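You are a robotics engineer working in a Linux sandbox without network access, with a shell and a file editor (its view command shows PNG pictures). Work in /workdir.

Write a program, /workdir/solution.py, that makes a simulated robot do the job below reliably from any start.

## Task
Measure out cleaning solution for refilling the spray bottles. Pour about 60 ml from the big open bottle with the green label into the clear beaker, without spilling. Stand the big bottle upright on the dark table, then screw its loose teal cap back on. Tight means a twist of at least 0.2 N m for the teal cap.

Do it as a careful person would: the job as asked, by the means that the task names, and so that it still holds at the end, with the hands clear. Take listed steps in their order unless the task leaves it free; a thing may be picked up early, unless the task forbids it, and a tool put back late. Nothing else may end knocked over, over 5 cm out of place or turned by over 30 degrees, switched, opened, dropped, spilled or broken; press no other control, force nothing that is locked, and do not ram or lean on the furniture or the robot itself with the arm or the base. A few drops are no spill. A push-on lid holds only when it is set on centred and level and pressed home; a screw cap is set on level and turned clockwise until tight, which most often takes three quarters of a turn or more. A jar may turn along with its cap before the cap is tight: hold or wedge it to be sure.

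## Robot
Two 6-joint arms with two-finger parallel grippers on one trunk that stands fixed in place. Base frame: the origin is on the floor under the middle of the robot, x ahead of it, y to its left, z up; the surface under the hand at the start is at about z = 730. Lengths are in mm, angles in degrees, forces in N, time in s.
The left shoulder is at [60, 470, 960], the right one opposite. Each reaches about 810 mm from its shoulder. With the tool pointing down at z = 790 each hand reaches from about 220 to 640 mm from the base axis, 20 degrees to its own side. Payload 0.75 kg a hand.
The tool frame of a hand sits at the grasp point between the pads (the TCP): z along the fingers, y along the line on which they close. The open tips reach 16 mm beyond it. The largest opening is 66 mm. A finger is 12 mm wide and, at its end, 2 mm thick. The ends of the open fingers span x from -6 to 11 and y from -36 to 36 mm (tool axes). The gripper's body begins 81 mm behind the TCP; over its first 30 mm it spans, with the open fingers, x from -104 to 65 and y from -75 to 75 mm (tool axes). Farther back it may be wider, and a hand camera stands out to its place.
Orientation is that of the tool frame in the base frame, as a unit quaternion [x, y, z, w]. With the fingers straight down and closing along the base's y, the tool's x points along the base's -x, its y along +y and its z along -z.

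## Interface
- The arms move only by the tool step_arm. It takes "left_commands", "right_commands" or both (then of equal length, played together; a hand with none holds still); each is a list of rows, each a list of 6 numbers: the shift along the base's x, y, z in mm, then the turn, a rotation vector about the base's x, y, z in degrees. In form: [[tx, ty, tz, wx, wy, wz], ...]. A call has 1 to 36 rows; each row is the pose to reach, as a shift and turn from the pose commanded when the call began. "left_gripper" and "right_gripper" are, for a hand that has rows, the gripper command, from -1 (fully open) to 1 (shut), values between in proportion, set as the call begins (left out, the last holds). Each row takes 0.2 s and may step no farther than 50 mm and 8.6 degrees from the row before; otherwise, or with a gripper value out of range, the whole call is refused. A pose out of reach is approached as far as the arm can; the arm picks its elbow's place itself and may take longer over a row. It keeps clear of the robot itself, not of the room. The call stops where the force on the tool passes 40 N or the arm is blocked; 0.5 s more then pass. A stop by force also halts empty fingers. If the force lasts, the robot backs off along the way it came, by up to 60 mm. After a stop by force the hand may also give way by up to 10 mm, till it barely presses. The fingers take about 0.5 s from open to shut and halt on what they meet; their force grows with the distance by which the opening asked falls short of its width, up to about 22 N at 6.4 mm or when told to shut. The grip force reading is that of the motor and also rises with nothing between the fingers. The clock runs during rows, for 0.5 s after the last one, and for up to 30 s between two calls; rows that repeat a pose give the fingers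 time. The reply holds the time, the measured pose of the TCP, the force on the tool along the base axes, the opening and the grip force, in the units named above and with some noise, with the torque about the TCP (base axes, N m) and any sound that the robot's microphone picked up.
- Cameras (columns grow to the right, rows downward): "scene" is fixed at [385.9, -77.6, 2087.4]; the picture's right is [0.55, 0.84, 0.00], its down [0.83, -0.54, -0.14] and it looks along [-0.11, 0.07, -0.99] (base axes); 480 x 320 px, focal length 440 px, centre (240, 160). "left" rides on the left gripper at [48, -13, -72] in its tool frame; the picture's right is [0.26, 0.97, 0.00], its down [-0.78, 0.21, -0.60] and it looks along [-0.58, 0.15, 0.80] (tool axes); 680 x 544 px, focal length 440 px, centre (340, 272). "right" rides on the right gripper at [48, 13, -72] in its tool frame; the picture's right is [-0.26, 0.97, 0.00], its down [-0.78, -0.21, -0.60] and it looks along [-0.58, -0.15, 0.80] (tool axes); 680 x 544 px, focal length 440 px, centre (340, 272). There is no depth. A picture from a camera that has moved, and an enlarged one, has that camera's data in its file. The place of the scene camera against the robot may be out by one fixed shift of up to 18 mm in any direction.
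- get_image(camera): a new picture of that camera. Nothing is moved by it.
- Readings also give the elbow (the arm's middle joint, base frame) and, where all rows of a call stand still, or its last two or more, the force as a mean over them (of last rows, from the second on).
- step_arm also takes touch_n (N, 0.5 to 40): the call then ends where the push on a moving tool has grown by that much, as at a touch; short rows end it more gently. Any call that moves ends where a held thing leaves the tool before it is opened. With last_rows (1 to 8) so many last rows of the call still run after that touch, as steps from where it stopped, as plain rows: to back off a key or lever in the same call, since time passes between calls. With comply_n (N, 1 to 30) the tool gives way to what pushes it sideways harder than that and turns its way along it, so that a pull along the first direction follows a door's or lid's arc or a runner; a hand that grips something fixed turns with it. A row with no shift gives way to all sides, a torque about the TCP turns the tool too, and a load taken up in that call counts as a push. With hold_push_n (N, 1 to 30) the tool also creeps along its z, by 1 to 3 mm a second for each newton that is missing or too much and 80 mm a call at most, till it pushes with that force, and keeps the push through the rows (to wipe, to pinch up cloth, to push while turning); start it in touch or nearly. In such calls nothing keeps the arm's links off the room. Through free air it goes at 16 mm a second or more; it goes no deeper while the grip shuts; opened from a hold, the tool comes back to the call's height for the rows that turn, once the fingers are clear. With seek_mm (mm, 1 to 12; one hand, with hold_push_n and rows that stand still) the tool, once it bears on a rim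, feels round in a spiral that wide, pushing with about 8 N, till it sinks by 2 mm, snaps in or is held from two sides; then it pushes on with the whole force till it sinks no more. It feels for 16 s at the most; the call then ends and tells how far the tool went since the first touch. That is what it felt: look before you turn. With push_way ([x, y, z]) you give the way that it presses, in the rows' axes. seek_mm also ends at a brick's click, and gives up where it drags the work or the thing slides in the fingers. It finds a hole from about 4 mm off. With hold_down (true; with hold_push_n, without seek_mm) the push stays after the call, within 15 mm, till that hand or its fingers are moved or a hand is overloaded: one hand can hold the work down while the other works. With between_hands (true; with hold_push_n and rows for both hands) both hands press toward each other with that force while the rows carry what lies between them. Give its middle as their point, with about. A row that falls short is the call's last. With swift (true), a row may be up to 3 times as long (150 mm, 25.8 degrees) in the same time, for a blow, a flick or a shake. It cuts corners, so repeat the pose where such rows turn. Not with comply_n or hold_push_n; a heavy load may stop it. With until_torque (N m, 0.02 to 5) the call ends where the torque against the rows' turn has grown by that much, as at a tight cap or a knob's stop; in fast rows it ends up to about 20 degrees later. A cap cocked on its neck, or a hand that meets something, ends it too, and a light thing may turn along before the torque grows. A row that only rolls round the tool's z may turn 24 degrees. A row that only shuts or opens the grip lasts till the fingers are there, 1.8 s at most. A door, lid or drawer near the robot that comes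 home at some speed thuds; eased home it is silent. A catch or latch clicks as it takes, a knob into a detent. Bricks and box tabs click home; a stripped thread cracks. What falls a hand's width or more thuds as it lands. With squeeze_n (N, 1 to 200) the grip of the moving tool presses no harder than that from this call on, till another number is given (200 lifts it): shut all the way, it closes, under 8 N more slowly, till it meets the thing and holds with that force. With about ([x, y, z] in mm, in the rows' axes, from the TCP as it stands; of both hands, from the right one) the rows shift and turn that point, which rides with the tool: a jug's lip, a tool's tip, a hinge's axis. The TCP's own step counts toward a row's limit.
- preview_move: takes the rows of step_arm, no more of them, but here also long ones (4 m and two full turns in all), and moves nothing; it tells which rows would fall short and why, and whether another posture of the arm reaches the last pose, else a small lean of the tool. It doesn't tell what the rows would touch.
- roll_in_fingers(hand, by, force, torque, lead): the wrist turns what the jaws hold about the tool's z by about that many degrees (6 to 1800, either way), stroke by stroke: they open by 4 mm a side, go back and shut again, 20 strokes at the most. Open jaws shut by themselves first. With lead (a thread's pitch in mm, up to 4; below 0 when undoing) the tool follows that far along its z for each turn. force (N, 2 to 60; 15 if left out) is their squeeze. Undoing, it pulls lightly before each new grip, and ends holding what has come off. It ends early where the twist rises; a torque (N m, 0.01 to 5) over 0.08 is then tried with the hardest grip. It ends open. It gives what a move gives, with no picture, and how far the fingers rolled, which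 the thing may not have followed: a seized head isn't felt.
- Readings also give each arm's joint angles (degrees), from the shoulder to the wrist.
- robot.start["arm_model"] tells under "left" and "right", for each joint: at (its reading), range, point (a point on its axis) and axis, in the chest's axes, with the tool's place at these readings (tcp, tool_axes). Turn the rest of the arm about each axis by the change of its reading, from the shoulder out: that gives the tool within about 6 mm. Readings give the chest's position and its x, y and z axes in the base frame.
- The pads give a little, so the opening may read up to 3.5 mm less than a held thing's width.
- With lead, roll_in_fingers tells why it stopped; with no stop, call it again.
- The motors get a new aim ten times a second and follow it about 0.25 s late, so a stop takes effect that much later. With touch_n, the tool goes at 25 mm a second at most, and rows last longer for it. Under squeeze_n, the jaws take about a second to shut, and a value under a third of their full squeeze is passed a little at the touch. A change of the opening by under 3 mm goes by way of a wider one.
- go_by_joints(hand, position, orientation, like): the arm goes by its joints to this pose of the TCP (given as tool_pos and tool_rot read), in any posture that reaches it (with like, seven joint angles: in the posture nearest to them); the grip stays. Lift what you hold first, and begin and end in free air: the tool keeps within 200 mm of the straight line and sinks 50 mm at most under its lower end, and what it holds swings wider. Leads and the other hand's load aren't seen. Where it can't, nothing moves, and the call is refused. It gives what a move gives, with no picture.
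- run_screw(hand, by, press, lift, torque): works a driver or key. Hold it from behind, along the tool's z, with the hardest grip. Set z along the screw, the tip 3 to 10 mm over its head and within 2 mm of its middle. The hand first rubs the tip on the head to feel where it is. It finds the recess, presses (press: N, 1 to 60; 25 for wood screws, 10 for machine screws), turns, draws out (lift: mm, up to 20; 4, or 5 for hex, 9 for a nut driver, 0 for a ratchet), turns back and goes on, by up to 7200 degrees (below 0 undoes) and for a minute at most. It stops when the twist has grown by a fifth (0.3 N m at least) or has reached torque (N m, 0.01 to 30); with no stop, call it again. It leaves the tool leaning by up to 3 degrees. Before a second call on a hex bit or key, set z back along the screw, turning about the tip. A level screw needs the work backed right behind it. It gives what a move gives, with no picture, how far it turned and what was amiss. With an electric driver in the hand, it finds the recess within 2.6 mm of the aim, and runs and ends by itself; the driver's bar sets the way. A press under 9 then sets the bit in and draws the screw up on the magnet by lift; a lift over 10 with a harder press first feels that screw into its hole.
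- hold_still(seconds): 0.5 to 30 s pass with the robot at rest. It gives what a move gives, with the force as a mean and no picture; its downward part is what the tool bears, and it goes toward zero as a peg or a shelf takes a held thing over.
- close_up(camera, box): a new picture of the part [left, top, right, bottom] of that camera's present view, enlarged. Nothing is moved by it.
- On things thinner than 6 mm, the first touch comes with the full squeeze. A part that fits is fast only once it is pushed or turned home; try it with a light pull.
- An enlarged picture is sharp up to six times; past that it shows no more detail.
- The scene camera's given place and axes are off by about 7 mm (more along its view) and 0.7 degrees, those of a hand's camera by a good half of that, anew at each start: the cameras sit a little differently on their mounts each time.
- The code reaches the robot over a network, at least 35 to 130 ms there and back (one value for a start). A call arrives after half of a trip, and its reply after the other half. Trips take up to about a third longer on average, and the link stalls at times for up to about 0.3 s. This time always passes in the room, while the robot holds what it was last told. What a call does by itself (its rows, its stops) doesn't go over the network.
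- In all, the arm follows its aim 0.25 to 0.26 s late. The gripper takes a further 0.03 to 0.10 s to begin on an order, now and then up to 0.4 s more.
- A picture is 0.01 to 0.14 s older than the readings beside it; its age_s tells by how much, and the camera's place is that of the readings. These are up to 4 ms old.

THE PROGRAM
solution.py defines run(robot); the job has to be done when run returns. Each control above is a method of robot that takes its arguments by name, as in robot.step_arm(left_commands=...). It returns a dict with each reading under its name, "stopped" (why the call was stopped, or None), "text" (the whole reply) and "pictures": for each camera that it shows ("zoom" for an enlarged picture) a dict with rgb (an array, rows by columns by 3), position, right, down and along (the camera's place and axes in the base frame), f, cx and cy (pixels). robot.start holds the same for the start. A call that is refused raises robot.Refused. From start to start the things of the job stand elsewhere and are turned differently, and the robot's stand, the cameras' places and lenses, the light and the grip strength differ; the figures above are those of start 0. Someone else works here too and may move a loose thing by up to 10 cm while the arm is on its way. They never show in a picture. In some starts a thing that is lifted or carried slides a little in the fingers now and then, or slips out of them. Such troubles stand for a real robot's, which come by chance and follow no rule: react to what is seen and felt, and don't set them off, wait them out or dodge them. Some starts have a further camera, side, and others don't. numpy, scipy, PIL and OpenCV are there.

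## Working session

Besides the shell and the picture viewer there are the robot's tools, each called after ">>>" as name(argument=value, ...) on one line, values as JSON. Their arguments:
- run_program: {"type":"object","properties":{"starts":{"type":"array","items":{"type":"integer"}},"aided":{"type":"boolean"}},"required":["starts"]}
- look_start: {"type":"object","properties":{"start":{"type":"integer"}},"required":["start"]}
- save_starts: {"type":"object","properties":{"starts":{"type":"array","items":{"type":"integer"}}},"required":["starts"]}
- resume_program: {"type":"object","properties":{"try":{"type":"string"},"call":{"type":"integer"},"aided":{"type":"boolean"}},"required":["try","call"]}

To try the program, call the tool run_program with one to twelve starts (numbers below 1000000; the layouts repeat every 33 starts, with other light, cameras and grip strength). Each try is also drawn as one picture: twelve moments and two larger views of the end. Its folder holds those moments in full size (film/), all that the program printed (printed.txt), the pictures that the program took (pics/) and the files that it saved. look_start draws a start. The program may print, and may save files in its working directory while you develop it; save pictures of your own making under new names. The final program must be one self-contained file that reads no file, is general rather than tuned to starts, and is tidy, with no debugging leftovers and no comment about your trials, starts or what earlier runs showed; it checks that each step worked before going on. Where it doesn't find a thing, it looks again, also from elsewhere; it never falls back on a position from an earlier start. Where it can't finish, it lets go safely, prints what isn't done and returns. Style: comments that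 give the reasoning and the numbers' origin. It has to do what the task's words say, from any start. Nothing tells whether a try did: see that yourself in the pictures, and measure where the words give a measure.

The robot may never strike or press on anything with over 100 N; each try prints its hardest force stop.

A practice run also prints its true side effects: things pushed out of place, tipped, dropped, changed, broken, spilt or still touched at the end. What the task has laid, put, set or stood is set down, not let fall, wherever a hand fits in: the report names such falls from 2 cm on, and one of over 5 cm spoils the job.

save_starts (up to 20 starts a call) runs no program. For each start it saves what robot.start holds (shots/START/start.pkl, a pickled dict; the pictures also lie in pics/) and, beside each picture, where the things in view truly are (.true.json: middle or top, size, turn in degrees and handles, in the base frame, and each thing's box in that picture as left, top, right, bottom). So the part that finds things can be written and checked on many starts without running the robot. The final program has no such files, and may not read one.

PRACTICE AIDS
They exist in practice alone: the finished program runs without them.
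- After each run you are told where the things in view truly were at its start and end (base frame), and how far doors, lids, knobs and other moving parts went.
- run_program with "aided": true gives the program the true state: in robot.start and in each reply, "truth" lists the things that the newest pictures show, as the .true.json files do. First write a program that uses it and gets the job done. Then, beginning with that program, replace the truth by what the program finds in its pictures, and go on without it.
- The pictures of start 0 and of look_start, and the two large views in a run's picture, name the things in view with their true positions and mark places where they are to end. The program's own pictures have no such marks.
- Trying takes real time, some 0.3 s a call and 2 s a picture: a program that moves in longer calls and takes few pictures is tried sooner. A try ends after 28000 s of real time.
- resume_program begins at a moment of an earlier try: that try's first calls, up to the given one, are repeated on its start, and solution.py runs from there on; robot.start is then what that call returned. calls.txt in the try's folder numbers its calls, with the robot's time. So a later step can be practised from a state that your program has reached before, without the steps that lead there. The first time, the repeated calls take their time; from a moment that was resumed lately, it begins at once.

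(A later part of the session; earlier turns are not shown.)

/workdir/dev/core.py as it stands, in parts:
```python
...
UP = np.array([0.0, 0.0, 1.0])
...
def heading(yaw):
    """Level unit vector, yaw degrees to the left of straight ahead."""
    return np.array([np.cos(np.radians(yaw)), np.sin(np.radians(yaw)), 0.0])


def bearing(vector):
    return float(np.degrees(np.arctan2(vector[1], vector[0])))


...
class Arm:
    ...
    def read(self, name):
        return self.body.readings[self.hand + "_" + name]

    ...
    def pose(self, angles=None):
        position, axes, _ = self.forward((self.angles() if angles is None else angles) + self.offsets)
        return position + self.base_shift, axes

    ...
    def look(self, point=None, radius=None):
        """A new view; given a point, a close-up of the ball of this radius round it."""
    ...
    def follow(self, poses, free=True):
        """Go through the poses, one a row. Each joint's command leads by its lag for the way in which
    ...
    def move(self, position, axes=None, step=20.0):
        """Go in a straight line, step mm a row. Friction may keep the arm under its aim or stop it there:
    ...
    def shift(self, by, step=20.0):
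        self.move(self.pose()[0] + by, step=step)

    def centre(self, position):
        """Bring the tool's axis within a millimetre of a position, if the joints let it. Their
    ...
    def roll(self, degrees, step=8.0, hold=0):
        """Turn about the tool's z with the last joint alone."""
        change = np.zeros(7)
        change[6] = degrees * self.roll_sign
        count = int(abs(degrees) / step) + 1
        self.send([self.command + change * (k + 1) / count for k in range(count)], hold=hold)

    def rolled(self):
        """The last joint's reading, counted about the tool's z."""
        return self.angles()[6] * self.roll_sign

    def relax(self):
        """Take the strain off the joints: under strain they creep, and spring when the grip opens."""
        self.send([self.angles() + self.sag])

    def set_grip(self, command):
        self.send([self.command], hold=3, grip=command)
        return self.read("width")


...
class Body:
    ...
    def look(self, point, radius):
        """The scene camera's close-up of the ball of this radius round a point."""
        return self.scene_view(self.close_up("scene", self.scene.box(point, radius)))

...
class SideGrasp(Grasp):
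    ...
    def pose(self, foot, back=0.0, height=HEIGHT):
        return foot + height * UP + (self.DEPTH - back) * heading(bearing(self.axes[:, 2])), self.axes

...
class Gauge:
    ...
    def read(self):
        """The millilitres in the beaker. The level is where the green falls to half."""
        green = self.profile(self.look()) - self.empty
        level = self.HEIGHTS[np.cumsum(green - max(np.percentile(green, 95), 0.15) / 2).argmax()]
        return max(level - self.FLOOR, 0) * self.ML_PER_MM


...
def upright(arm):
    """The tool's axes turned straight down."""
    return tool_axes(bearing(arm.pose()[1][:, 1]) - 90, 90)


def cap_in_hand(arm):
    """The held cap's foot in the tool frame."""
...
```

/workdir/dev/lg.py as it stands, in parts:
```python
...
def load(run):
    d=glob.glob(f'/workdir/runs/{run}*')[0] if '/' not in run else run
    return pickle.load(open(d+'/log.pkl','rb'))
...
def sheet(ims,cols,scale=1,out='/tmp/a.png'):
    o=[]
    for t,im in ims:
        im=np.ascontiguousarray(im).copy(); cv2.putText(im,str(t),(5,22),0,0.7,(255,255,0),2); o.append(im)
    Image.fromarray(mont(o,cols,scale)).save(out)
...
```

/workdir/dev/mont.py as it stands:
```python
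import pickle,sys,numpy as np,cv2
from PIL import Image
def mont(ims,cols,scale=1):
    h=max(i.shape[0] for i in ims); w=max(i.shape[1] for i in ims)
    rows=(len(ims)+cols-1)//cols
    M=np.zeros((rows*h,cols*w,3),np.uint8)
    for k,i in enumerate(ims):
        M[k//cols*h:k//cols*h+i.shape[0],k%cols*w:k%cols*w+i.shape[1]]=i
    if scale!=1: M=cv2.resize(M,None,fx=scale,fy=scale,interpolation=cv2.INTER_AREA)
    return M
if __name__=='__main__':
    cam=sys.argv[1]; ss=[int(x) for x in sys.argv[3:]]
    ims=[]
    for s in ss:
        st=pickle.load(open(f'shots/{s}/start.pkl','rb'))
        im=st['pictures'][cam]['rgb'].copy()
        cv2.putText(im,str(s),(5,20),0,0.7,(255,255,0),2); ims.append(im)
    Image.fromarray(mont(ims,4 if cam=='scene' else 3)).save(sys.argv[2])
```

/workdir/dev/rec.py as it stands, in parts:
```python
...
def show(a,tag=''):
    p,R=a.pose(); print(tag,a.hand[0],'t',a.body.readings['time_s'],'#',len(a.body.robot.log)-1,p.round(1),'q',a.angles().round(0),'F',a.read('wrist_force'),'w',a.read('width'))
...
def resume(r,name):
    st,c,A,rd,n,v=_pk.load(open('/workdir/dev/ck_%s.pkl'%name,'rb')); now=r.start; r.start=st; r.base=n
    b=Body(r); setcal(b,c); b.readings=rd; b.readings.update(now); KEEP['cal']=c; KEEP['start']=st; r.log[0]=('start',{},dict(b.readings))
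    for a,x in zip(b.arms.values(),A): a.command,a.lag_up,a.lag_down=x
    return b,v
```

```bash
cd /workdir && cat src/90_job.py; cat dev/rec.py dev/full.py dev/build.py dev/ed.py dev/mkck.py dev/nt.sh; cat dev/e20.py
```

```text
# ---------------------------------------------------------------- the job

ATTEMPTS = 5


class Job:
    def __init__(self, robot):
        self.body = Body(robot)
        self.arms = list(self.body.arms.values())
        self.table = None
        self.calibrated = False
        self.volume, self.poured, self.seated, self.capped = 0.0, False, False, False
        self.first_shots = [(arm, arm.angles(), robot.start["pictures"][arm.hand]) for arm in self.arms]

    def survey(self, attempt):
        """Look the table over; each further attempt does so from somewhat other places."""
        aside = 30 * (attempt > 0) * heading(100 * attempt)
        lookouts = np.array(LOOKOUTS) + np.append(aside, [aside[1] / 2, 0])
        for arm in self.arms:
            park(arm)
        tiles = scene_tiles(self.body)
        shots = [shot for arm in self.arms for shot in tour(arm, lookouts)]
        if not self.calibrated:
            shots = self.first_shots + shots
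            calibrate(self.body, tiles, shots)
            self.calibrated = True
        views = [self.body.scene_view(tile) for tile in tiles] + [shot_view(*shot) for shot in shots]
        self.table = Table(self.body, Survey(views))
        note("places", *self.table.places.values(), "tab", self.table.tab)

    def plan_bottle_spot(self, grasp, start, rooms=lambda table: []):
        """Where to stand the bottle so that it can be capped, best by the hand on the cap's side."""
        table, cap = self.table, self.table.places[CAP]
        for turner in sorted(self.arms, key=lambda arm: np.linalg.norm(cap - arm.shoulder)):
            def all_rooms(then):
                yield from capping_rooms(then, turner)
                yield from rooms(then)
                pinches = sorted(Pinch.options(then, self.arms, CAP), key=lambda option: option[0])
                if not any(all(room > NEEDED for room in pinch.rooms(then)) for _, pinch in pinches):
                    yield -np.inf

            # The turning hand has the shorter reach, and needs some 170 mm to fetch the cap with ease.
            options = [(cost + max(0, 170 - np.linalg.norm(spot - cap)) / 3, spot)
                       for cost, spot in spots(330, 70 * np.sign(turner.shoulder[1]), 175)]
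            plan = plan_spot(table, grasp, start, options, all_rooms)
            if plan:
                return plan
        return None

    def move_bottle(self, rooms=lambda table: []):
        """Stand the bottle where both hands reach it; by its neck if there is no room beside it."""
        table = self.table
        for grasp, _ in (SideGrasp.plan(table, self.arms), Pinch.plan(table, self.arms, BOTTLE)):
            plan = grasp and self.plan_bottle_spot(grasp, grasp.pose(table.places[BOTTLE]), rooms)
            if plan:
                note("move bottle", type(grasp).__name__, grasp.arm.hand, plan[1])
                grasp.take(table)
                return plan[0].put(table, plan[1])
        raise Failure("the bottle can't be brought within reach")

    def plan_pour(self, table):
        """The grasp and the pour of the hand that has more room for them, and that room."""
        plans = [(None, None, -np.inf)]
        for arm in self.arms:
            grasp, grasp_room = SideGrasp.plan(table, [arm])
            if grasp:
                pour, pour_room = Pour.plan(table, arm, grasp.pose(table.places[BOTTLE]))
                plans.append((grasp, pour, min(grasp_room, pour_room)))
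        return max(plans, key=lambda plan: plan[2])

    def measure_out(self):
        table = self.table
        grasp, pour, room = self.plan_pour(table)
        if not pour:
            self.move_bottle(lambda then: [self.plan_pour(then)[2]])
            grasp, pour, room = self.plan_pour(table)
        setting = pour and self.plan_bottle_spot(pour.grasp, pour.pose(table.places[BEAKER]))
        if not setting:
            raise Failure("there is no room to pour and to stand the bottle")
        watcher, (hover, lookout) = grasp.arm.other, pour.plan_watch(table)[0]
        note("pour", grasp.arm.hand, pour.sense, room, "spot", setting[1])
        grasp.take(table)
        grasp.carry(table, pour.pose(table.places[BEAKER]))
        grasp.arm.relax()
        watcher.jump(*hover, OVERHAND)
        table.check_standing()
        watcher.move(*lookout)
        watcher.relax()
        gauge = Gauge(table, watcher, self.volume)
        try:
            pour.tilt_to(pour.DRY_TILT, 4)
            pour.aim(table, gauge)
            pour.arm.relax()
            pour.run(gauge)
        finally:
            self.volume = max(self.volume, pour.volume)
        self.poured = self.volume > WANTED_ML - 8
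        pour.tilt_to(0, 5)
        withdraw(watcher)
        setting[0].put(table, setting[1])
        if not self.poured:
            raise Failure("only %.0f ml came out" % self.volume)

    def plan_capping(self):
        """The hold on the bottle and, if there is one for the other hand, the upright pinch on the cap."""
        table, cap = self.table, self.table.places[CAP]
        turner, _ = choose([(np.linalg.norm(cap - arm.shoulder), arm) for arm in self.arms],
                           lambda arm: capping_rooms(table, arm))
        if turner is None:
            return None, None
        hold, _ = SideGrasp.plan(table, [turner.other])
        return hold, Pinch.plan(table, [turner], CAP, [0], hold.solid(table))[0]

    def move_cap(self, hold):
        """Lay the cap where the turning hand can take it upright, or else where that hand reaches it at all."""
        table, turner, holder = self.table, hold.arm.other, hold.solid(self.table)
        goals = ((spots(350, 270 * np.sign(turner.shoulder[1]), 175), [0], holder), (spots(350, 0, 150), Pinch.LEANS, None))
        for options, leans, other in goals:
            for arm in (turner, turner.other):
                pinch, _ = Pinch.plan(table, [arm], CAP)
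                plan = pinch and plan_spot(table, pinch, pinch.pose(table.places[CAP]), options,
                                           lambda then: [Pinch.plan(then, [turner], CAP, leans, other)[1]])
                if plan:
                    note("move cap", arm.hand, pinch.axes[:, 2], plan[1])
                    pinch.take(table)
                    plan[0].put(table, plan[1])
                    return table.find_tab()
        raise Failure("the cap can't be brought within reach")

    def close_bottle(self):
        table = self.table
        for _ in range(4):
            hold, pinch = self.plan_capping()
            if pinch:
                break
            self.move_cap(hold) if hold else self.move_bottle()
        else:
            raise Failure("there is no room to cap the bottle")
        note("cap", pinch.arm.hand, bearing(pinch.axes[:, 1]) - 90)
        hold.take(table)
        hold.arm.relax()
        pinch.take(table)
        seat_cap(pinch, bring_cap(table, pinch))
        self.seated = True
        screw_cap(pinch)
        pinch.release()
        hold.release()
        table.places[CAP] = table.places[BOTTLE] + (BOTTLE.height - SINK - THREAD_PITCH) * UP
        table.check([BOTTLE, CAP])
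        self.capped = True

    def put_away(self, grasp):
        """Set down what a hand holds at a free place nearby, or else where it came from."""
        table, arm, home = self.table, grasp.arm, self.table.places[grasp.shape]
        if grasp.shape is CAP and grasp.axes[2, 2] < -0.99:
            arm.shift(max(0, TABLE_Z + 210 - arm.pose()[0][2]) * UP)
            arm.roll(-arm.rolled())
            grasp = Pinch(arm, CAP, upright(arm))
        # Lifted a little, it is clear of whatever it was near.
        start = arm.pose()[0] + 100 * UP, arm.pose()[1]
        plan = plan_spot(table, grasp, start, spots(*home[:2], 250), lambda then: [])
        if plan is None:
            table.doubts = dict.fromkeys(table.doubts, 0.0)
        grasp, spot = plan or (grasp, home)
        grasp.put(table, spot)

    def clear_hand(self, arm):
        grasp = arm.grasp
        if grasp is None:
            return withdraw(arm)
        standing = arm.pose()[0][2] < grasp.pose(above((0, 0), 10))[0][2]
        if standing or not grasp.holds() or (grasp.shape is CAP and self.seated):
            return grasp.release()
        self.put_away(grasp)

    def clear_hands(self):
        """After a mishap: the bottle upright first, then the other hand away, then the bottle down."""
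        arms = sorted(self.arms, key=lambda arm: isinstance(arm.grasp, SideGrasp))
        if isinstance(arms[1].grasp, SideGrasp):
            persist(lambda: arms[1].roll(-roll_of(arms[1]), 6))
        for arm in arms:
            persist(lambda: self.clear_hand(arm))


def persist(step, tries=4):
    for _ in range(tries):
        try:
            return step()
        except Failure as failure:
            print("While clearing the hands:", failure)


def run(robot):
    job = Job(robot)
    KEEP["job"] = job
    for attempt in range(ATTEMPTS):
        try:
            job.survey(attempt)
            if not job.poured:
                job.measure_out()
            job.close_bottle()
            print("Done: %.0f ml are in the beaker, and the bottle stands capped." % job.volume)
            return
        except Failure as failure:
            print("Attempt %d: %s" % (attempt + 1, failure))
            note("FAILURE", len(robot.log) - 1, str(failure))
            job.clear_hands()
        if any(arm.grasp for arm in job.arms):
            print("Not done: a hand found no safe place to let go.")
            break
    if not job.poured:
        print("Not done: the beaker holds about %.0f ml, not %.0f." % (job.volume, WANTED_ML))
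    print("Not done: the cap isn't screwed on tight.")
# ---- development only
import pickle as _pk, traceback as _tb, os as _os, sys as _sys
np.set_printoptions(suppress=True,linewidth=200,precision=2)
class Rec:
    def __init__(s,r): s.r=r; s.start=r.start; s.Refused=r.Refused; s.log=[('start',{},r.start)]; s.base=0
    def __getattr__(s,n):
        f=getattr(s.r,n)
        def g(**k):
            if len(s.log)>1100: raise RuntimeError('too many calls')
            o=f(**k); s.log.append((n,k,o)); return o
        return g
KEEP={}
_run=globals().get('run')
def run(robot):
    r=Rec(robot)
    try: go(r)
    except Exception: _tb.print_exc(file=_sys.stdout)
    finally:
        _pk.dump(r.log,open('log.pkl','wb')); _pk.dump(KEEP,open('keep.pkl','wb'))
def show(a,tag=''):
    p,R=a.pose(); print(tag,a.hand[0],'t',a.body.readings['time_s'],'#',len(a.body.robot.log)-1,p.round(1),'q',a.angles().round(0),'F',a.read('wrist_force'),'w',a.read('width'))
def truth(r,name):
    for n,k,o in r.log[::-1]:
        for t in o.get('truth',[]) or []:
            if t['name']==name: return t
def getcal(b): return (b.scene.position,b.scene.axes,[(a.offsets,a.camera_place,a.camera_axes,a.base_shift) for a in b.arms.values()])
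def setcal(b,x):
    b.scene.position,b.scene.axes,A=x
    for a,y in zip(b.arms.values(),A): a.offsets,a.camera_place,a.camera_axes,a.base_shift=y
def survey_cached(b):
    r=b.robot; key='/workdir/dev/cache4_%d_%d.pkl'%tuple(int(x*10) for x in r.start['pictures']['scene']['position'][:2])
    shots=[(a,a.angles(),r.start['pictures'][a.hand]) for a in b.arms.values()]
    for a in b.arms.values(): park(a)
    if _os.path.exists(key): c,T=_pk.load(open(key,'rb')); setcal(b,c)
    else:
        tiles=scene_tiles(b)
        shots+=[s for a in b.arms.values() for s in tour(a,LOOKOUTS)]
        calibrate(b,tiles,shots)
        S=Survey([b.scene_view(t) for t in tiles]+[shot_view(*x) for x in shots])
        B=S.bottle(IN_REACH)[0]; T=dict(bottle=B,cap=S.cap(IN_REACH&~near(B,40))[0],beaker=S.beaker(IN_REACH&~near(B,60))[0])
        _pk.dump((getcal(b),T),open(key,'wb'))
    KEEP['cal']=getcal(b); KEEP['start']=r.start
    return T
def checkpoint(b,name,**v):
    r=b.robot; n=r.base+len(r.log)-1; print('CHECKPOINT',name,'call',n)
    _pk.dump((r.start,getcal(b),[(a.command,a.lag_up,a.lag_down) for a in b.arms.values()],b.readings,n,v),open('/workdir/dev/ck_%s.pkl'%name,'wb'))
def resume(r,name):
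    st,c,A,rd,n,v=_pk.load(open('/workdir/dev/ck_%s.pkl'%name,'rb')); now=r.start; r.start=st; r.base=n
    b=Body(r); setcal(b,c); b.readings=rd; b.readings.update(now); KEEP['cal']=c; KEEP['start']=st; r.log[0]=('start',{},dict(b.readings))
    for a,x in zip(b.arms.values(),A): a.command,a.lag_up,a.lag_down=x
    return b,v
def note(*v):
    with open('notes.txt','a') as f: f.write(' '.join(str(np.round(x,2)) if isinstance(x,(float,np.floating,np.ndarray)) else str(x) for x in v)+'\n')
def go(r):
    try: _run(r)
    finally:
        j=KEEP.pop('job'); KEEP['cal']=getcal(j.body); KEEP['start']=r.start
        if j.table: KEEP['table']=dict(places={s.name:p for s,p in j.table.places.items()},tab=j.table.tab,to_edge=j.table.to_edge.astype(np.float16),clutter=[(h,d.astype(np.float16)) for h,d in j.table.clutter])
        print('END t',j.body.readings['time_s'],'calls',len(r.log))
import glob,sys
src=''.join(open(f).read() for f in sorted(glob.glob('/workdir/src/*.py')))
open('/workdir/dev/core.py','w').write(src+'\ndef note(*v): pass\n')
if len(sys.argv)>1:
    src+='\n'+open('/workdir/dev/rec.py').read()+'\n'+open('/workdir/dev/'+sys.argv[1]).read()
open('/workdir/solution.py','w').write(src)
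compile(src,'solution.py','exec')
def sub(p,*pairs):
    p='/workdir/src/'+p; s=open(p).read()
    for a,b in zip(pairs[::2],pairs[1::2]):
        assert s.count(a)==1,(p,a,s.count(a)); s=s.replace(a,b)
    open(p,'w').write(s)
def cut(p,a,b,new):
    p='/workdir/src/'+p; s=open(p).read(); assert s.count(a)==1,(p,a,s.count(a)); i=s.index(a); j=s.index(b,i+1) if b else len(s)
    open(p,'w').write(s[:i]+new+s[j:])
import sys; sys.path.insert(0,'dev')
from lg import *
import core
run,n,name=sys.argv[1],int(sys.argv[2]),sys.argv[3]
L,b,view=restore(run); K=pickle.load(open(glob.glob(f'runs/{run}*')[0]+'/keep.pkl','rb'))
A=[([c for c in commands(L,b,h) if c[0]<=n][-1][1],core.LAG_UP.copy(),core.LAG_DOWN.copy()) for h in ('left','right')]
pickle.dump((K['start'],K['cal'],A,state(L,n),n,dict(table=K.get('table'))),open(f'dev/ck_{name}.pkl','wb'))
#!/bin/bash
# short notes of a run
grep -v '^seen\|^locate' runs/$1*/notes.txt | awk '$1=="pour" && $5=="0.0" {next} $1=="flow"{next} {print}' | cut -c1-${2:-110}
def go(r):
    b,v=resume(r,'s99'); a=b.arms['right']
    def tr(tag,f,quiet=False):
        try: f(); s=''
        except Failure as e: s='STOP '+str(e)[34:48]
        if s or not quiet: print(tag,a.pose()[0].round(0),a.angles()[[1,3]].round(1),'lead',(a.command-a.angles())[[1,3]].round(2),'F %.0f'%np.linalg.norm(a.read('wrist_force')),s)
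    p0,R=a.pose(); inward=-heading(bearing(p0-a.shoulder)); t=p0+70*UP-26*inward
    def one(j,rate,n,ls,le):
        q=a.angles(); lead=a.sag.copy(); lead[1]=ls; lead[3]=le; d=np.zeros(7); d[j]=rate; d[5]=-rate
        a.send([q+lead+d*k for k in range(1,n+1)])
    tr('lift',lambda:one(1,-0.3,22,-3.1,-0.5))
    def home():
        tr('home',lambda:a.jump(t,R,a.angles()),True); tr('home',lambda:a.move(t,R,step=4),True); a.relax()
    U,D=(-0.8,0.1),(-3.1,-0.95)
    for rate,le in ((0.3,-0.5),(0.6,-0.5),(0.6,-0.95),(1.0,-0.95),(1.4,-0.95)):
        home(); tr('sh %.1f le %.2f'%(rate,le),lambda:one(1,-rate,7,-3.1,le))
    for rate,ls in ((1,-0.8),(1,-1.9),(2,-0.8),(2,-1.9),(3.5,-0.8)):
        home(); tr('up',lambda:one(1,-0.4,12,-3.1,-0.95),True); tr('el %.1f ls %.2f'%(rate,ls),lambda:one(3,rate,4,ls,0.1))
```

```bash
cd /workdir && cat dev/gz.py dev/lg.py dev/syn.py; ls runs/026_start141 runs/026_start141/film; dev/nt.sh 026_start141 | tail -75; cat runs/026_start141/printed.txt
```

```text
# gauge pictures of a run: python3 dev/gz.py RUN idx...
from lg import *
from core import *
import time
L,b,view=restore(sys.argv[1]); d=glob.glob(f'/workdir/runs/{sys.argv[1]}*')[0]
K=pickle.load(open(d+'/keep.pkl','rb')); foot=K['table']['places']['beaker']; ims=[]
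for k,i in enumerate(map(int,sys.argv[2:])):
    v=view(i); t=time.time(); foot,s=fit_outline([v],BEAKER,foot,(14,14,10) if k==0 else (1.4,)*3); t=time.time()-t
    away=bearing(foot-v.position); H=Gauge.HEIGHTS
    wall=foot+32.9*np.array([heading(away+o) for o in range(-50,51,4)]); g=np.median(sample(greenness(log_colours(v)),v.project(wall+H[:,None,None]*UP)),1)
    if k==0: e=g
    g=g-e; lv=H[np.cumsum(g-max(np.percentile(g,95),.15)/2).argmax()]
    print(i,round(t,2),foot,round(s,2),lv,(g[::10]*100).astype(int)[:16])
    im=np.ascontiguousarray(v.rgb).copy()
    for p in v.project(foot+32.9*np.array([heading(o) for o in range(0,360,12)])+lv*UP): cv2.circle(im,tuple(int(x) for x in p*8),8,(255,0,0),-1,cv2.LINE_AA,3)
    ims.append((i,im[::-1,::-1]))
sheet(ims,4,0.55)
import pickle,sys,numpy as np,cv2,glob
from PIL import Image
from mont import mont
np.set_printoptions(suppress=True,linewidth=200,precision=2)
def load(run):
    d=glob.glob(f'/workdir/runs/{run}*')[0] if '/' not in run else run
    return pickle.load(open(d+'/log.pkl','rb'))
def pics(L): return [(i,k.get('camera'),n,list(o['pictures'].values())[0]) for i,(n,k,o) in enumerate(L) if n in('get_image','close_up')]
def state(L,i):
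    s={}
    for n,k,o in L[:i+1]: s.update(o)
    return s
def sheet(ims,cols,scale=1,out='/tmp/a.png'):
    o=[]
    for t,im in ims:
        im=np.ascontiguousarray(im).copy(); cv2.putText(im,str(t),(5,22),0,0.7,(255,255,0),2); o.append(im)
    Image.fromarray(mont(o,cols,scale)).save(out)
if __name__=='__main__':
    L=load(sys.argv[1]); P=pics(L)
    if len(sys.argv)==2: print(' '.join(f"{i}{c[0]}{'z' if n=='close_up' else ''}" for i,c,n,p in P))
    else:
        D={i:p for i,c,n,p in P}
        sheet([(i,D[int(i)]['rgb']) for i in sys.argv[4:]],int(sys.argv[2]),float(sys.argv[3]))
def restore(run):
    """log, body, view(i) with the calibration that the run kept"""
    import core
    d=glob.glob(f'/workdir/runs/{run}*')[0]; L=load(d); K=pickle.load(open(d+'/keep.pkl','rb'))
    class R: start=K.get('start',L[0][2])
    b=core.Body(R)
    b.scene.position,b.scene.axes,A=K['cal']
    for a,x in zip(b.arms.values(),A):
        a.offsets,a.camera_place,a.camera_axes=x[:3]
        if len(x)>3: a.base_shift=x[3]
    def view(i):
        b.readings=state(L,i); n,k,o=L[i]; p=list(o['pictures'].values())[0]
        if k['camera']=='scene': return b.scene_view(p)
        a=b.arms[k['camera']]; v=a.view(p); v.hidden=core.finger_mask(a,p,a.read('width')); return v
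    return L,b,view
def rings(v,c,prof,col=(255,0,0),im=None,n=48,A=None):
    im=np.ascontiguousarray(v.rgb).copy() if im is None else im
    a=np.linspace(0,2*np.pi,n,endpoint=False)
    for r,z in prof:
        for p in v.project(np.array([c[0],c[1],730+z])+r*np.stack([np.cos(a),np.sin(a),0*a],1)):
            if np.abs(p).max()<5000: cv2.circle(im,tuple(int(x) for x in np.round(p*8)),6,col,-1,cv2.LINE_AA,3)
    return im
def crop(im,u,h,s=1):
    u=np.int32(u); im=np.pad(im,((h,h),(h,h),(0,0))); u=np.clip(u,0,[im.shape[1]-2*h,im.shape[0]-2*h])
    return cv2.resize(im[u[1]:u[1]+2*h,u[0]:u[0]+2*h],None,fx=s,fy=s,interpolation=cv2.INTER_CUBIC)
def draw(v,shape,foot,axes=np.eye(3),im=None,col=(255,0,0)):
    im=np.ascontiguousarray(v.rgb).copy() if im is None else im
    for p in v.project(shape.outline(v,foot,axes,60)[0]):
        if np.abs(p).max()<5000: cv2.circle(im,tuple(int(x) for x in np.round(p*8)),7,col,-1,cv2.LINE_AA,3)
    return im
def commands(L,b,hand):
    """per moving call: index, commanded angles, readings, friction torques"""
    import core
    from scipy.spatial.transform import Rotation
    a=b.arms[hand]; cmd=None; out=[]; st={}
    for i,(n,k,o) in enumerate(L):
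        st.update(o); b.readings=st
        if n=='go_by_joints' and k['hand']==hand: cmd=np.array(k['like'])
        elif n=='step_arm' and hand+'_commands' in k and cmd is not None and not o['stopped']:
            for row in k[hand+'_commands'][:1]: p,A,_=a.forward(cmd)
            for row in k[hand+'_commands']: cmd=a.inverse(p+row[:3],core.turn(row[3:])@A,cmd)
        else: continue
        q=a.angles(); J=a.forward(q)[2]
        tau=np.degrees(J[:3]).T@np.array(a.read('wrist_force'))/1000+J[3:].T@np.array(a.read('torque'))
        out.append((i,cmd.copy(),q,tau,st['time_s']))
    return out
# synthetic tables from the truth of the saved starts
import json,glob,pickle,time,sys
from core import *
import core
np.set_printoptions(suppress=True,linewidth=200,precision=1)
def table(s):
    th={}
    for f in glob.glob(f'/workdir/shots/{s}/pics/*.true.json'):
        for t in json.load(open(f))['things']: th[t['name']]=t
    class R: start=pickle.load(open(f'/workdir/shots/{s}/start.pkl','rb'))
    b=Body(R); T=Table.__new__(Table); T.body=b; T.doubts={}
    P=lambda n: above(th[n]['centre'],0)
    rot=turn([0,0,th['dark table']['yaw']-180]); ex,ey=rot[:,0],rot[:,1]
    if 'teal cap' in th: C=P('teal cap'); W=C+112*ex-155*ey
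    else: W=P('white spray head'); C=W-112*ex+155*ey
    if s==26: C=np.array([400,-370,730.])
    T.places={BOTTLE:P('solution bottle'),CAP:C,BEAKER:P('lab beaker')}; T.tab=bearing(ey)
    tall=np.zeros(PLAN_SHAPE,bool)
    for p in (W,W+70*ex-26*ey,W+127*ex-18*ey): tall|=near(p,28)
    low=tall.copy()
    for n,t in th.items():
        if 'spray' in n: tall|=near(t['centre'],28)
        elif n not in('solution bottle','teal cap','lab beaker','dark table') and 'lid' not in n and 'centre' in t and 'size' in t and t['centre'][2]>730: low|=near(t['centre'],max(t['size'][:2])*0.6)
    d=(PLAN_GRID-np.array(th['dark table']['top']))@rot
    T.to_edge=distances(~((abs(d[...,0])<443)&(abs(d[...,1])<613)&(PLAN_GRID[...,0]>PLATE_X)))
    T.clutter=[(TALL,distances(tall)),(LOW,distances(low|tall))]
    return T
def lean(p): return None if p is None else (p.arm.hand[0],round(bearing(p.axes[:,1])-90),round(np.degrees(np.arccos(-p.axes[2,2]))))
def off(g,p): return round((bearing(g.axes[:,2])-bearing(p-g.arm.shoulder)+180)%360-180)
def qq(g,pose): return g.arm.solve(*pose,g.posture)[[3,4,5]].round().astype(int).tolist()
def report(s,T):
    j=Job.__new__(Job); j.body=T.body; j.arms=list(T.body.arms.values()); j.table=T; out=[]; t0=time.time()
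    def take(g,t): out.append(f'take {g.shape.name[:3]} {type(g).__name__[0]}{g.arm.hand[0]}{qq(g,g.pose(t.places[g.shape]))[0]}')
    def put(g,t,foot): t.places[g.shape]=foot; out.append(f'put {foot[0]:.0f},{foot[1]:.0f} e{qq(g,g.pose(foot))[0]}')
    core.SideGrasp.take=core.Pinch.take=take; core.Grasp.put=put; core.Table.find_tab=lambda t:None
    try:
        if len(sys.argv)>2:
            for a in j.arms:
                g,r=SideGrasp.plan(T,[a]); K=T.places[BEAKER]
                if g:
                    p,r2=Pour.plan(T,a,g.pose(T.places[BOTTLE])); out.append(f'[{a.hand[0]} g{round(r)} e{qq(g,g.pose(T.places[BOTTLE]))[0]} p{p and (round(r2),p.sense,qq(p.grasp,p.pose(K))[0])}]')
        g,p,room=j.plan_pour(T)
        if not p:
            j.move_bottle(lambda then:[j.plan_pour(then)[2]]); g,p,room=j.plan_pour(T)
        K=T.places[BEAKER]; st=j.plan_bottle_spot(p.grasp,p.pose(K)); g.take(T)
        out.append(f'POUR {p.arm.hand[0]} room {room:.0f} s{p.sense} off {off(p.grasp,K)} q{qq(p.grasp,p.pose(K))}'); st[0].put(T,st[1])
        for _ in range(4):
            hold,pinch=j.plan_capping()
            if pinch: break
            j.move_cap(hold) if hold else j.move_bottle()
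        hold.take(T); pinch.take(T)
    except Exception as e: out.append('FAIL '+repr(e))
    print(s,'; '.join(out),'%.0fs'%(time.time()-t0),flush=True)
if __name__=='__main__':
  for s in (range(int(sys.argv[1]),33,2) if sys.argv[1] in '01' else eval(sys.argv[1])): report(s,table(s))
runs/026_start141:
calls.txt
film
film.png
keep.pkl
log.pkl
notes.txt
pics
printed.txt
solution.py

runs/026_start141/film:
00_0s.png
01_16s.png
02_34s.png
03_52s.png
04_100s.png
05_120s.png
06_144s.png
07_169s.png
08_201s.png
09_238s.png
10_282s.png
11_318s.png
places [ 567.65 -198.43  730.  ] [ 401.11 -271.76  730.  ] [505.76  12.31 730.  ] tab -84.57
pour right -1 24.66 spot [330. -70. 730.]
over [-0.57  0.09 -0.03]
down [-1.7  -0.19 -0.98]
close bottle 58.3
mouth 108 [-1.91 -0.61 -1.52] 0.47
aim [3.52 1.83 1.58]
pour 139 142.7 83.99 20.29 0.0
pour 143 143.7 83.99 30.26 0.0
pour 147 144.6 83.96 37.97 0.0
pour 151 145.6 83.96 42.05 0.0
pour 155 146.5 83.97 44.77 0.6
pour 159 147.5 84.49 48.4 0.0
pour 163 148.4 84.49 51.12 0.0
pour 167 149.4 84.49 53.16 0.0
rest 58.83
put [ 1.04  2.07 -1.14]
cap right 90.0
over [ 0.53 -0.17 -0.63]
down [-1.36 -0.06 -0.4 ]
close bottle 58.7
down [ 0.18 -0.54  0.15]
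close cap 24.6
held 239 [ 0.33 -0.33  1.11] 0.8
over neck [ 0.73 -0.05 -3.99]
pressed [ 1.04  1.   -8.72]
turn 15.0 0.04 [0.73 0.54 0.05] 24.6
turn 30.0 0.11 [ 0.63  0.95 -0.05] 24.6
turn 45.0 0.07 [ 0.33  1.76 -0.32] 24.6
turn 60.0 0.05 [ 0.41  2.05 -0.42] 24.6
turn 75.0 0.03 [ 0.42  2.27 -0.64] 24.6
turn 90.0 0.04 [ 0.71  2.36 -0.63] 24.6
turn 105.0 0.17 [-0.13  1.59 -0.57] 24.6
turn 110.0 0.02 [-0.12  1.4  -0.57] 24.6
turn 125.0 0.04 [-1.17  0.8  -0.69] 24.6
turn 140.0 0.03 [-0.88  0.68 -0.9 ] 24.6
turn 155.0 0.15 [-0.78  0.48 -0.97] 24.6
turn 160.0 0.05 [-0.78  0.39 -0.97] 24.6
turn 175.0 0.08 [ 0.93  1.17 -1.21] 24.6
turn 190.0 0.12 [ 1.49  1.04 -1.42] 24.6
turn 195.0 0.09 [ 1.68  1.02 -1.52] 24.6
turn 210.0 0.08 [ 1.9   0.83 -1.63] 24.6
turn 225.0 0.05 [ 1.92  0.43 -1.83] 24.6
turn 240.0 0.06 [ 2.11  0.23 -1.93] 24.6
turn 255.0 0.1 [ 1.2  -0.74 -1.88] 24.6
turn 270.0 0.08 [ 0.8  -0.95 -2.08] 24.6
turn 285.0 0.08 [ 0.6  -1.13 -2.18] 24.6
turn 300.0 0.02 [-0.05 -1.23 -2.08] 24.6
turn 315.0 0.05 [-0.36 -1.23 -2.2 ] 24.6
turn 330.0 0.1 [-0.46 -1.03 -2.19] 24.6
close cap 24.5
turn 345.0 0.04 [ 0.37  0.25 -1.91] 24.5
turn 360.0 0.0 [ 0.18  0.35 -2.  ] 24.5
turn 375.0 0.06 [-0.22  0.23 -2.2 ] 24.5
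turn 390.0 0.05 [-0.31  0.34 -2.23] 24.5
turn 405.0 0.04 [-0.41  0.46 -2.3 ] 24.5
turn 420.0 0.02 [-0.53  0.55 -2.51] 24.5
turn 435.0 0.25 [-0.04  0.96 -2.79] 24.5
turn 440.0 0.31 [-0.13  0.96 -2.88] 24.5
turn 445.0 0.37 [-0.32  1.   -2.88] 24.5
turn 450.0 0.44 [-0.22  0.99 -2.87] 24.5
Done: 59 ml are in the beaker, and the bottle stands capped.
END t 317.6 calls 305
```

```bash
cd /workdir && cat > dev/rest.py <<'EOF'
# the last gauge picture of runs: python3 dev/rest.py RUN...
from lg import *
ims=[]
for run in sys.argv[1:]:
    L=load(run); 
    hs=[i for i,(n,k,o) in enumerate(L) if n=='hold_still' and k['seconds']==2]
    if not hs: continue
    i=hs[-1]+4
    p=list(L[i][2]['pictures'].values())[0]['rgb']
    h,w=p.shape[:2]
    ims.append((run[-6:],p[::-1,::-1][h//4:, w//6:-w//6]))
sheet(ims,min(len(ims),4),1.0 if len(ims)<4 else 0.8)
EOF
python3 dev/rest.py 026_start132 026_start133 026_start134 026_start141 026_start150; sed -n 240,256p runs/026_start141/calls.txt | cut -c1-150
```

```text
240 234.0 s step_arm
241 235.6 s step_arm
242 236.6 s step_arm
243 237.5 s step_arm
244 238.5 s step_arm
245 239.4 s step_arm
246 240.4 s step_arm
247 241.4 s step_arm
248 242.4 s step_arm
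249 243.4 s step_arm
250 244.6 s step_arm
251 245.7 s step_arm
252 246.9 s step_arm
253 248.1 s step_arm
254 249.2 s step_arm
255 250.4 s step_arm
256 251.3 s step_arm
```

View /tmp/a.png

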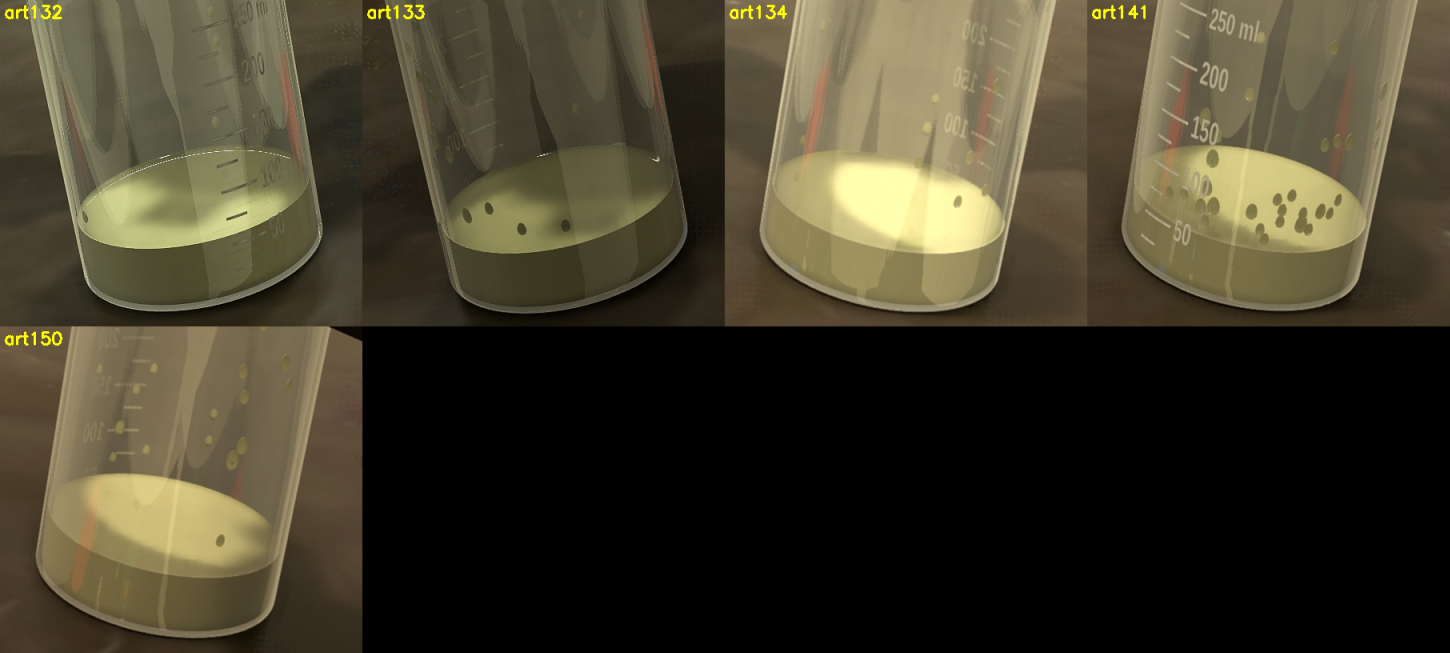

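```bash
cd /workdir && python3 dev/mkck.py 026_start141 248 s141 && cat > dev/e21.py <<'EOF'
def go(r):
    b,v=resume(r,'s141'); a=b.arms['right']; h=b.arms['left']
    show(a); show(h)
    h.relax(); h.set_grip(-1)
    h.shift(-70*heading(bearing(h.pose()[1][:,2])),step=8); show(h)
    p0=a.pose()[0]; turned=0
    def press(d):
        now=a.pose()[0]
        a.follow([(np.append(p0[:2],now[2]-d),upright(a))],free=False)
    def pic(): 
        b.look(p0-100*UP,90); h.look()
    def spin(n,step,d):
        nonlocal turned
        out=[]
        for _ in range(n):
            if a.rolled()+step>168:
                a.relax(); a.set_grip(-0.3); a.roll(-180); a.set_grip(1); press(d)
            a.roll(step,step=8.1,hold=1); turned+=step
            out.append(np.array(a.read('torque'))@-a.pose()[1][:,2])
        print('d',d,'turned',turned,np.round(out,2),'F',a.read('wrist_force'),(a.pose()[0]-p0).round(1),a.read('width'))
    pic()
    for k in range(4):
        press(4); spin(7,15,4)
    pic()
    for d in (4,10,16,22,28):
        try:
            press(d); spin(8,5,d); pic()
        except Failure as e: print(e)
    a.relax(); a.set_grip(-1); a.shift(60*UP,step=8); pic()
EOF
python3 dev/build.py e21.py
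```

```text
(no output)
```

>>> resume_program(try="026_start141", call=248)

```text
start 141: the program ran to its end; ended at 353 s after 109 calls; force stops 0; side effects: none; picture: runs/027_start141/film.png
truly, at the start (base frame, mm): solution bottle middle [566.0, -197.0, 808.0], turned 135.0 degrees; lab beaker middle [506.0, 14.0, 777.0], turned -178.0 degrees; dark table top [650.0, 92.0, 730.0], turned 180.0 degrees; flip lid of the solution bottle middle [400.0, -271.0, 750.0], turned to -0.0 degrees (shut 0.0, open 150.0); teal cap middle [400.0, -271.0, 740.0], turned 180.0 degrees; white spray button middle [512.0, -426.0, 839.0], slid to -0.0 (shut 0.0, open 5.0); white spray head middle [512.0, -426.0, 807.0], turned 70.0 degrees
truly, at the end (base frame, mm): solution bottle middle [336.0, -62.0, 808.0], turned 20.0 degrees; lab beaker middle [506.0, 14.0, 777.0], turned -178.0 degrees; dark table top [650.0, 92.0, 730.0], turned 180.0 degrees; flip lid of the solution bottle middle [337.0, -62.0, 893.0], turned to -0.0 degrees (shut 0.0, open 150.0); teal cap middle [336.0, -62.0, 883.0], turned 76.0 degrees; white spray button middle [512.0, -426.0, 839.0], slid to -0.0 (shut 0.0, open 5.0); white spray head middle [512.0, -426.0, 807.0], turned 70.0 degrees; white-topped spray bottle middle [512.0, -426.0, 777.0], turned 70.0 degrees; dip tube of the white head middle [511.0, -422.0, 756.0], turned to -0.1 degrees (shut -32.0, open 32.0)
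truly, parts that move: flip lid of the solution bottle turns from 0 (shut) to 150 (open) degrees: -0 at the start, -0 to -0 on the way, -0 at the end; white spray button slides from 0 (shut) to 5 (open) mm: -0 at the start, -0 to -0 on the way, -0 at the end; pink spray button slides from 0 (shut) to 5 (open) mm: -0 at the start, -0 to -0 on the way, -0 at the end; dip tube of the white head turns from -32 (shut) to 32 (open) degrees: -0.1 at the start, -0.1 to -0.1 on the way, -0.1 at the end; purple spray button slides from 0 (shut) to 5 (open) mm: -0 at the start, -0 to -0 on the way, -0 at the end; dip tube of the pink head turns from -32 (shut) to 32 (open) degrees: -0.1 at the start, -0.1 to -0.1 on the way, -0.1 at the end; dip tube of the purple head turns from -32 (shut) to 32 (open) degrees: -0.1 at the start, -0.1 to -0.1 on the way, -0.1 at the end
 r t 241.9 # 0 [331.5 -70.4 898. ] q [  55.   28.    0.   80.    4.   71. -169.] F [7.1, 8.4, 19.9] w 24.7
 l t 241.9 # 0 [332.6 -76.1 807.5] q [ 53.  53.   0.  97. -32. -55.  19.] F [0.7, -1.2, -0.7] w 58.5
 l t 247.1 # 3 [325.8  -8.1 808.6] q [ 48.  48.   0. 111. -34. -64.  14.] F [6.9, -10.9, -13.2] w 66.1
d 4 turned 105 [0.12 0.03 0.01 0.07 0.08 0.07 0.08] F [-0.2, 0.0, 6.9] [ 1.8  1.9 -0.4] 24.7
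d 4 turned 210 [0.1  0.11 0.08 0.04 0.16 0.17 0.15] F [6.0, 7.5, 12.0] [ 1.2  0.6 -1.2] 24.7
d 4 turned 315 [0.13 0.13 0.1  0.12 0.08 0.09 0.1 ] F [-2.0, -3.2, 7.2] [ 1.6  0.2 -2.4] 24.7
d 4 turned 420 [0.06 0.02 0.08 0.06 0.09 0.1  0.05] F [-0.9, -1.8, 8.4] [ 1.1  0.1 -3.6] 24.8
d 4 turned 460 [0.11 0.16 0.09 0.12 0.08 0.12 0.27 0.27] F [5.4, 3.5, 12.9] [ 2.   0.8 -4. ] 24.8
d 10 turned 500 [0.29 0.26 0.27 0.22 0.27 0.21 0.26 0.27] F [2.6, 4.4, 16.6] [ 1.9  2.3 -4.3] 24.8
d 16 turned 540 [0.27 0.21 0.28 0.35 0.23 0.21 0.32 0.27] F [0.4, -1.0, 17.4] [ 4.1  3.5 -4. ] 24.4
d 22 turned 580 [0.24 0.28 0.42 0.39 0.32 0.34 0.4  0.34] F [-1.4, -3.0, 21.5] [ 5.   7.  -4.6] 24.4
d 28 turned 620 [0.35 0.42 0.33 0.26 0.29 0.37 0.49 0.51] F [7.3, 9.1, 28.8] [ 7.5  6.3 -7.8] 23.7
```

```bash
cd /workdir && for s in 132 133 134 150; do echo == $s; grep -h "^held\|^over neck\|^pressed\|locate bottle's\|^cap \|^put\|spot" runs/026_start$s/notes.txt; grep "^locate bottle" runs/026_start$s/notes.txt | tail -3; done; cat runs/026_start150/printed.txt | cut -c1-400
```

```text
== 132
put [ 1.25  0.73 -0.97]
pour left 1 19.45 spot [330. -45. 730.]
put [-0.2  -0.67  2.33]
put [1.61 1.48 0.52]
cap right -240.0
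held 321 [ 0.44 -0.44  0.  ] 0.82
over neck [ 0.61  0.22 -0.95]
pressed [ 0.61  1.44 -0.22]
held 330 [-0.33 -0.56  1.11] 0.82
over neck [ 0.87  0.28 -0.23]
pressed [ 0.01  0.42 -1.33]
held 341 [-0.56 -0.44  1.33] 0.81
over neck [-0.33  0.48 -4.78]
pressed [ 1.18  0.88 -1.48]
held 351 [-0.44 -0.44  1.22] 0.81
over neck [-0.16  0.49 -3.84]
pressed [ 0.53 -0.28 -9.63]
locate bottle 298 [ 0.44 -2.    1.78] 0.47
locate bottle 320 [ 0.17 -0.83 -1.  ] 0.67
locate bottle 415 [-1.19 -0.89  0.  ] 0.89
== 133
pour left 1 16.12 spot [330. -45. 730.]
put [ 1.42 -0.95  2.94]
cap right -90.0
held 247 [-1.44 -0.33  4.89] 0.71
over neck [-0.    0.82 -1.18]
pressed [ 0.42  0.55 -8.14]
locate bottle 221 [1.11 0.   0.89] 0.47
locate bottle 246 [ 0.17  0.33 -3.17] 0.71
locate bottle 308 [ 0.   -0.59  0.  ] 0.91
== 134
pour right -1 16.0 spot [330. -45. 730.]
put [1.21 0.99 0.3 ]
put [ 0.52  0.51 -0.05]
cap right -240.0
held 281 [-0.78 -0.67  1.22] 0.81
over neck [-0.01  0.58 -0.94]
pressed [ 0.98  0.63 -0.82]
held 288 [-1.78 -0.67  2.56] 0.79
over neck [-0.03 -0.15 -3.31]
pressed [ 0.41  0.45 -2.2 ]
held 298 [-1.67 -0.67  2.33] 0.8
over neck [-0.49  0.24 -4.27]
pressed [ 1.44  1.41 -2.29]
held 307 [-2.33 -1.    3.33] 0.73
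over neck [ 0.2   0.66 -1.42]
pressed [  1.08  -0.21 -11.06]
locate bottle 254 [-0.89  0.89  0.22] 0.47
locate bottle 280 [-2.5  -1.33 -1.83] 0.72
locate bottle 372 [-3.41 -1.93  0.  ] 0.89
== 150
pour right 1 8.68 spot [330. -70. 730.]
put [0.77 1.1  5.28]
cap right -75.0
held 262 [-2.78 -0.67  8.67] 0.67
over neck [ 0.33  0.01 -1.74]
pressed [  0.4    0.52 -10.66]
locate bottle 232 [ 1.78 -8.44  3.  ] 0.59
locate bottle 236 [-0.89  3.78  0.  ] 0.52
locate bottle 261 [ 3.17 -1.33  1.  ] 0.69
Attempt 1: go_by_joints was refused: it found no way there; nothing moved
Attempt 2: the cap wasn't found
Attempt 3: the cap wasn't found
Attempt 4: the cap wasn't found
Attempt 5: the cap wasn't found
Not done: the cap isn't screwed on tight.
END t 643.8 calls 602
```

```bash
cd /workdir && python3 dev/mkck.py 026_start141 239 o141 && sed -n 232,243p runs/026_start141/calls.txt | tr '\n' ';' && cat > dev/e22.py <<'EOF'
def go(r):
    b,v=resume(r,'o141'); a=b.arms['right']; h=b.arms['left']
    show(a)
    good=np.array([331.0,-70.6,907.0])
    for rad,yaw in ((0,0),(3,0),(3,90),(3,180),(3,270),(4,45),(4,225)):
        axes=upright(a); on=good+rad*heading(yaw)
        held=cap_in_hand(a)
        a.move(on+14*UP,axes,step=8); a.move(on+4*UP,axes,step=3); a.centre(on)
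        p1=a.pose()[0]-good
        a.press(on,on[2]-16,4)
        p=a.pose()[0]; print(rad,yaw,'held',held.round(1),'over',p1.round(1),'pressed',(p-good).round(1))
        if p[2]>good[2]-4:
            for k in range(12):
                aim=on+(2+k/4)*heading(60*k+225); aim[2]=a.pose()[0][2]-4
                a.follow([(aim,axes)],free=False)
                p=a.pose()[0]; print('   ',(aim-good)[:2].round(1),(p-good).round(1),end='')
                if p[2]<good[2]-4: break
            print()
        a.move(on+25*UP,axes,step=5)
    print(cap_in_hand(a))
EOF
python3 dev/build.py e22.py
```

```text
232 220.2 s step_arm;233 222.4 s step_arm;234 225.4 s step_arm;235 226.5 s step_arm;236 226.6 s close_up;237 232.0 s step_arm;238 232.0 s close_up;239 232.2 s get_image;240 234.0 s step_arm;241 235.6 s step_arm;242 236.6 s step_arm;243 237.5 s step_arm;
```

>>> resume_program(try="026_start141", call=239)

```text
start 141: the program ran to its end; ended at 232 s after 1 calls; force stops 0; side effects: solution bottle is still touched; solution bottle/cap is still touched; picture: runs/028_start141/film.png
truly, at the start (base frame, mm): solution bottle middle [566.0, -197.0, 808.0], turned 135.0 degrees; lab beaker middle [506.0, 14.0, 777.0], turned -178.0 degrees; dark table top [650.0, 92.0, 730.0], turned 180.0 degrees; flip lid of the solution bottle middle [400.0, -271.0, 750.0], turned to -0.0 degrees (shut 0.0, open 150.0); teal cap middle [400.0, -271.0, 740.0], turned 180.0 degrees; white spray button middle [512.0, -426.0, 839.0], slid to -0.0 (shut 0.0, open 5.0); white spray head middle [512.0, -426.0, 807.0], turned 70.0 degrees
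truly, at the end (base frame, mm): solution bottle middle [329.0, -69.0, 808.0], turned 175.0 degrees; lab beaker middle [506.0, 14.0, 777.0], turned -178.0 degrees; dark table top [650.0, 92.0, 730.0], turned 180.0 degrees; flip lid of the solution bottle middle [328.0, -63.0, 953.0], turned to -0.0 degrees (shut 0.0, open 150.0); teal cap middle [328.0, -63.0, 943.0], turned -48.0 degrees; white spray head middle [512.0, -426.0, 807.0], turned 70.0 degrees; white spray button middle [512.0, -426.0, 839.0], slid to -0.0 (shut 0.0, open 5.0); white-topped spray bottle middle [512.0, -426.0, 777.0], turned 70.0 degrees
truly, parts that move: flip lid of the solution bottle turns from 0 (shut) to 150 (open) degrees: -0 at the start, -0 to -0 on the way, -0 at the end; white spray button slides from 0 (shut) to 5 (open) mm: -0 at the start, -0 to -0 on the way, -0 at the end; pink spray button slides from 0 (shut) to 5 (open) mm: -0 at the start, -0 to -0 on the way, -0 at the end; dip tube of the white head turns from -32 (shut) to 32 (open) degrees: -0.1 at the start, -0.1 to -0.1 on the way, -0.1 at the end; purple spray button slides from 0 (shut) to 5 (open) mm: -0 at the start, -0 to -0 on the way, -0 at the end; dip tube of the pink head turns from -32 (shut) to 32 (open) degrees: -0.1 at the start, -0.1 to -0.1 on the way, -0.1 at the end; dip tube of the purple head turns from -32 (shut) to 32 (open) degrees: -0.1 at the start, -0.1 to -0.1 on the way, -0.1 at the end
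 r t 231.8 # 0 [329.8 -64.9 954.3] q [  55.   27.    0.   72.    3.   82. -168.] F [-3.1, -4.5, 0.1] w 24.9
Traceback (most recent call last):
  File "solution.py", line 1790, in run
    try: go(r)
         ~~^^^
  File "solution.py", line 1833, in go
    held=cap_in_hand(a)
  File "solution.py", line 1492, in cap_in_hand
    note("held", len(arm.body.robot.log) - 1, (foot - position) @ axes - expected, support)
    ^^^^
NameError: name 'note' is not defined. Did you mean: 'None'?
```

```bash
cd /workdir && head -2 dev/full.py >> dev/rec.py && sed -i 1,2d dev/full.py && head -3 dev/full.py && tail -3 dev/rec.py && python3 dev/build.py e22.py
```

```text
def go(r):
    try: _run(r)
    finally:
    return b,v
def note(*v):
    with open('notes.txt','a') as f: f.write(' '.join(str(np.round(x,2)) if isinstance(x,(float,np.floating,np.ndarray)) else str(x) for x in v)+'\n')
```

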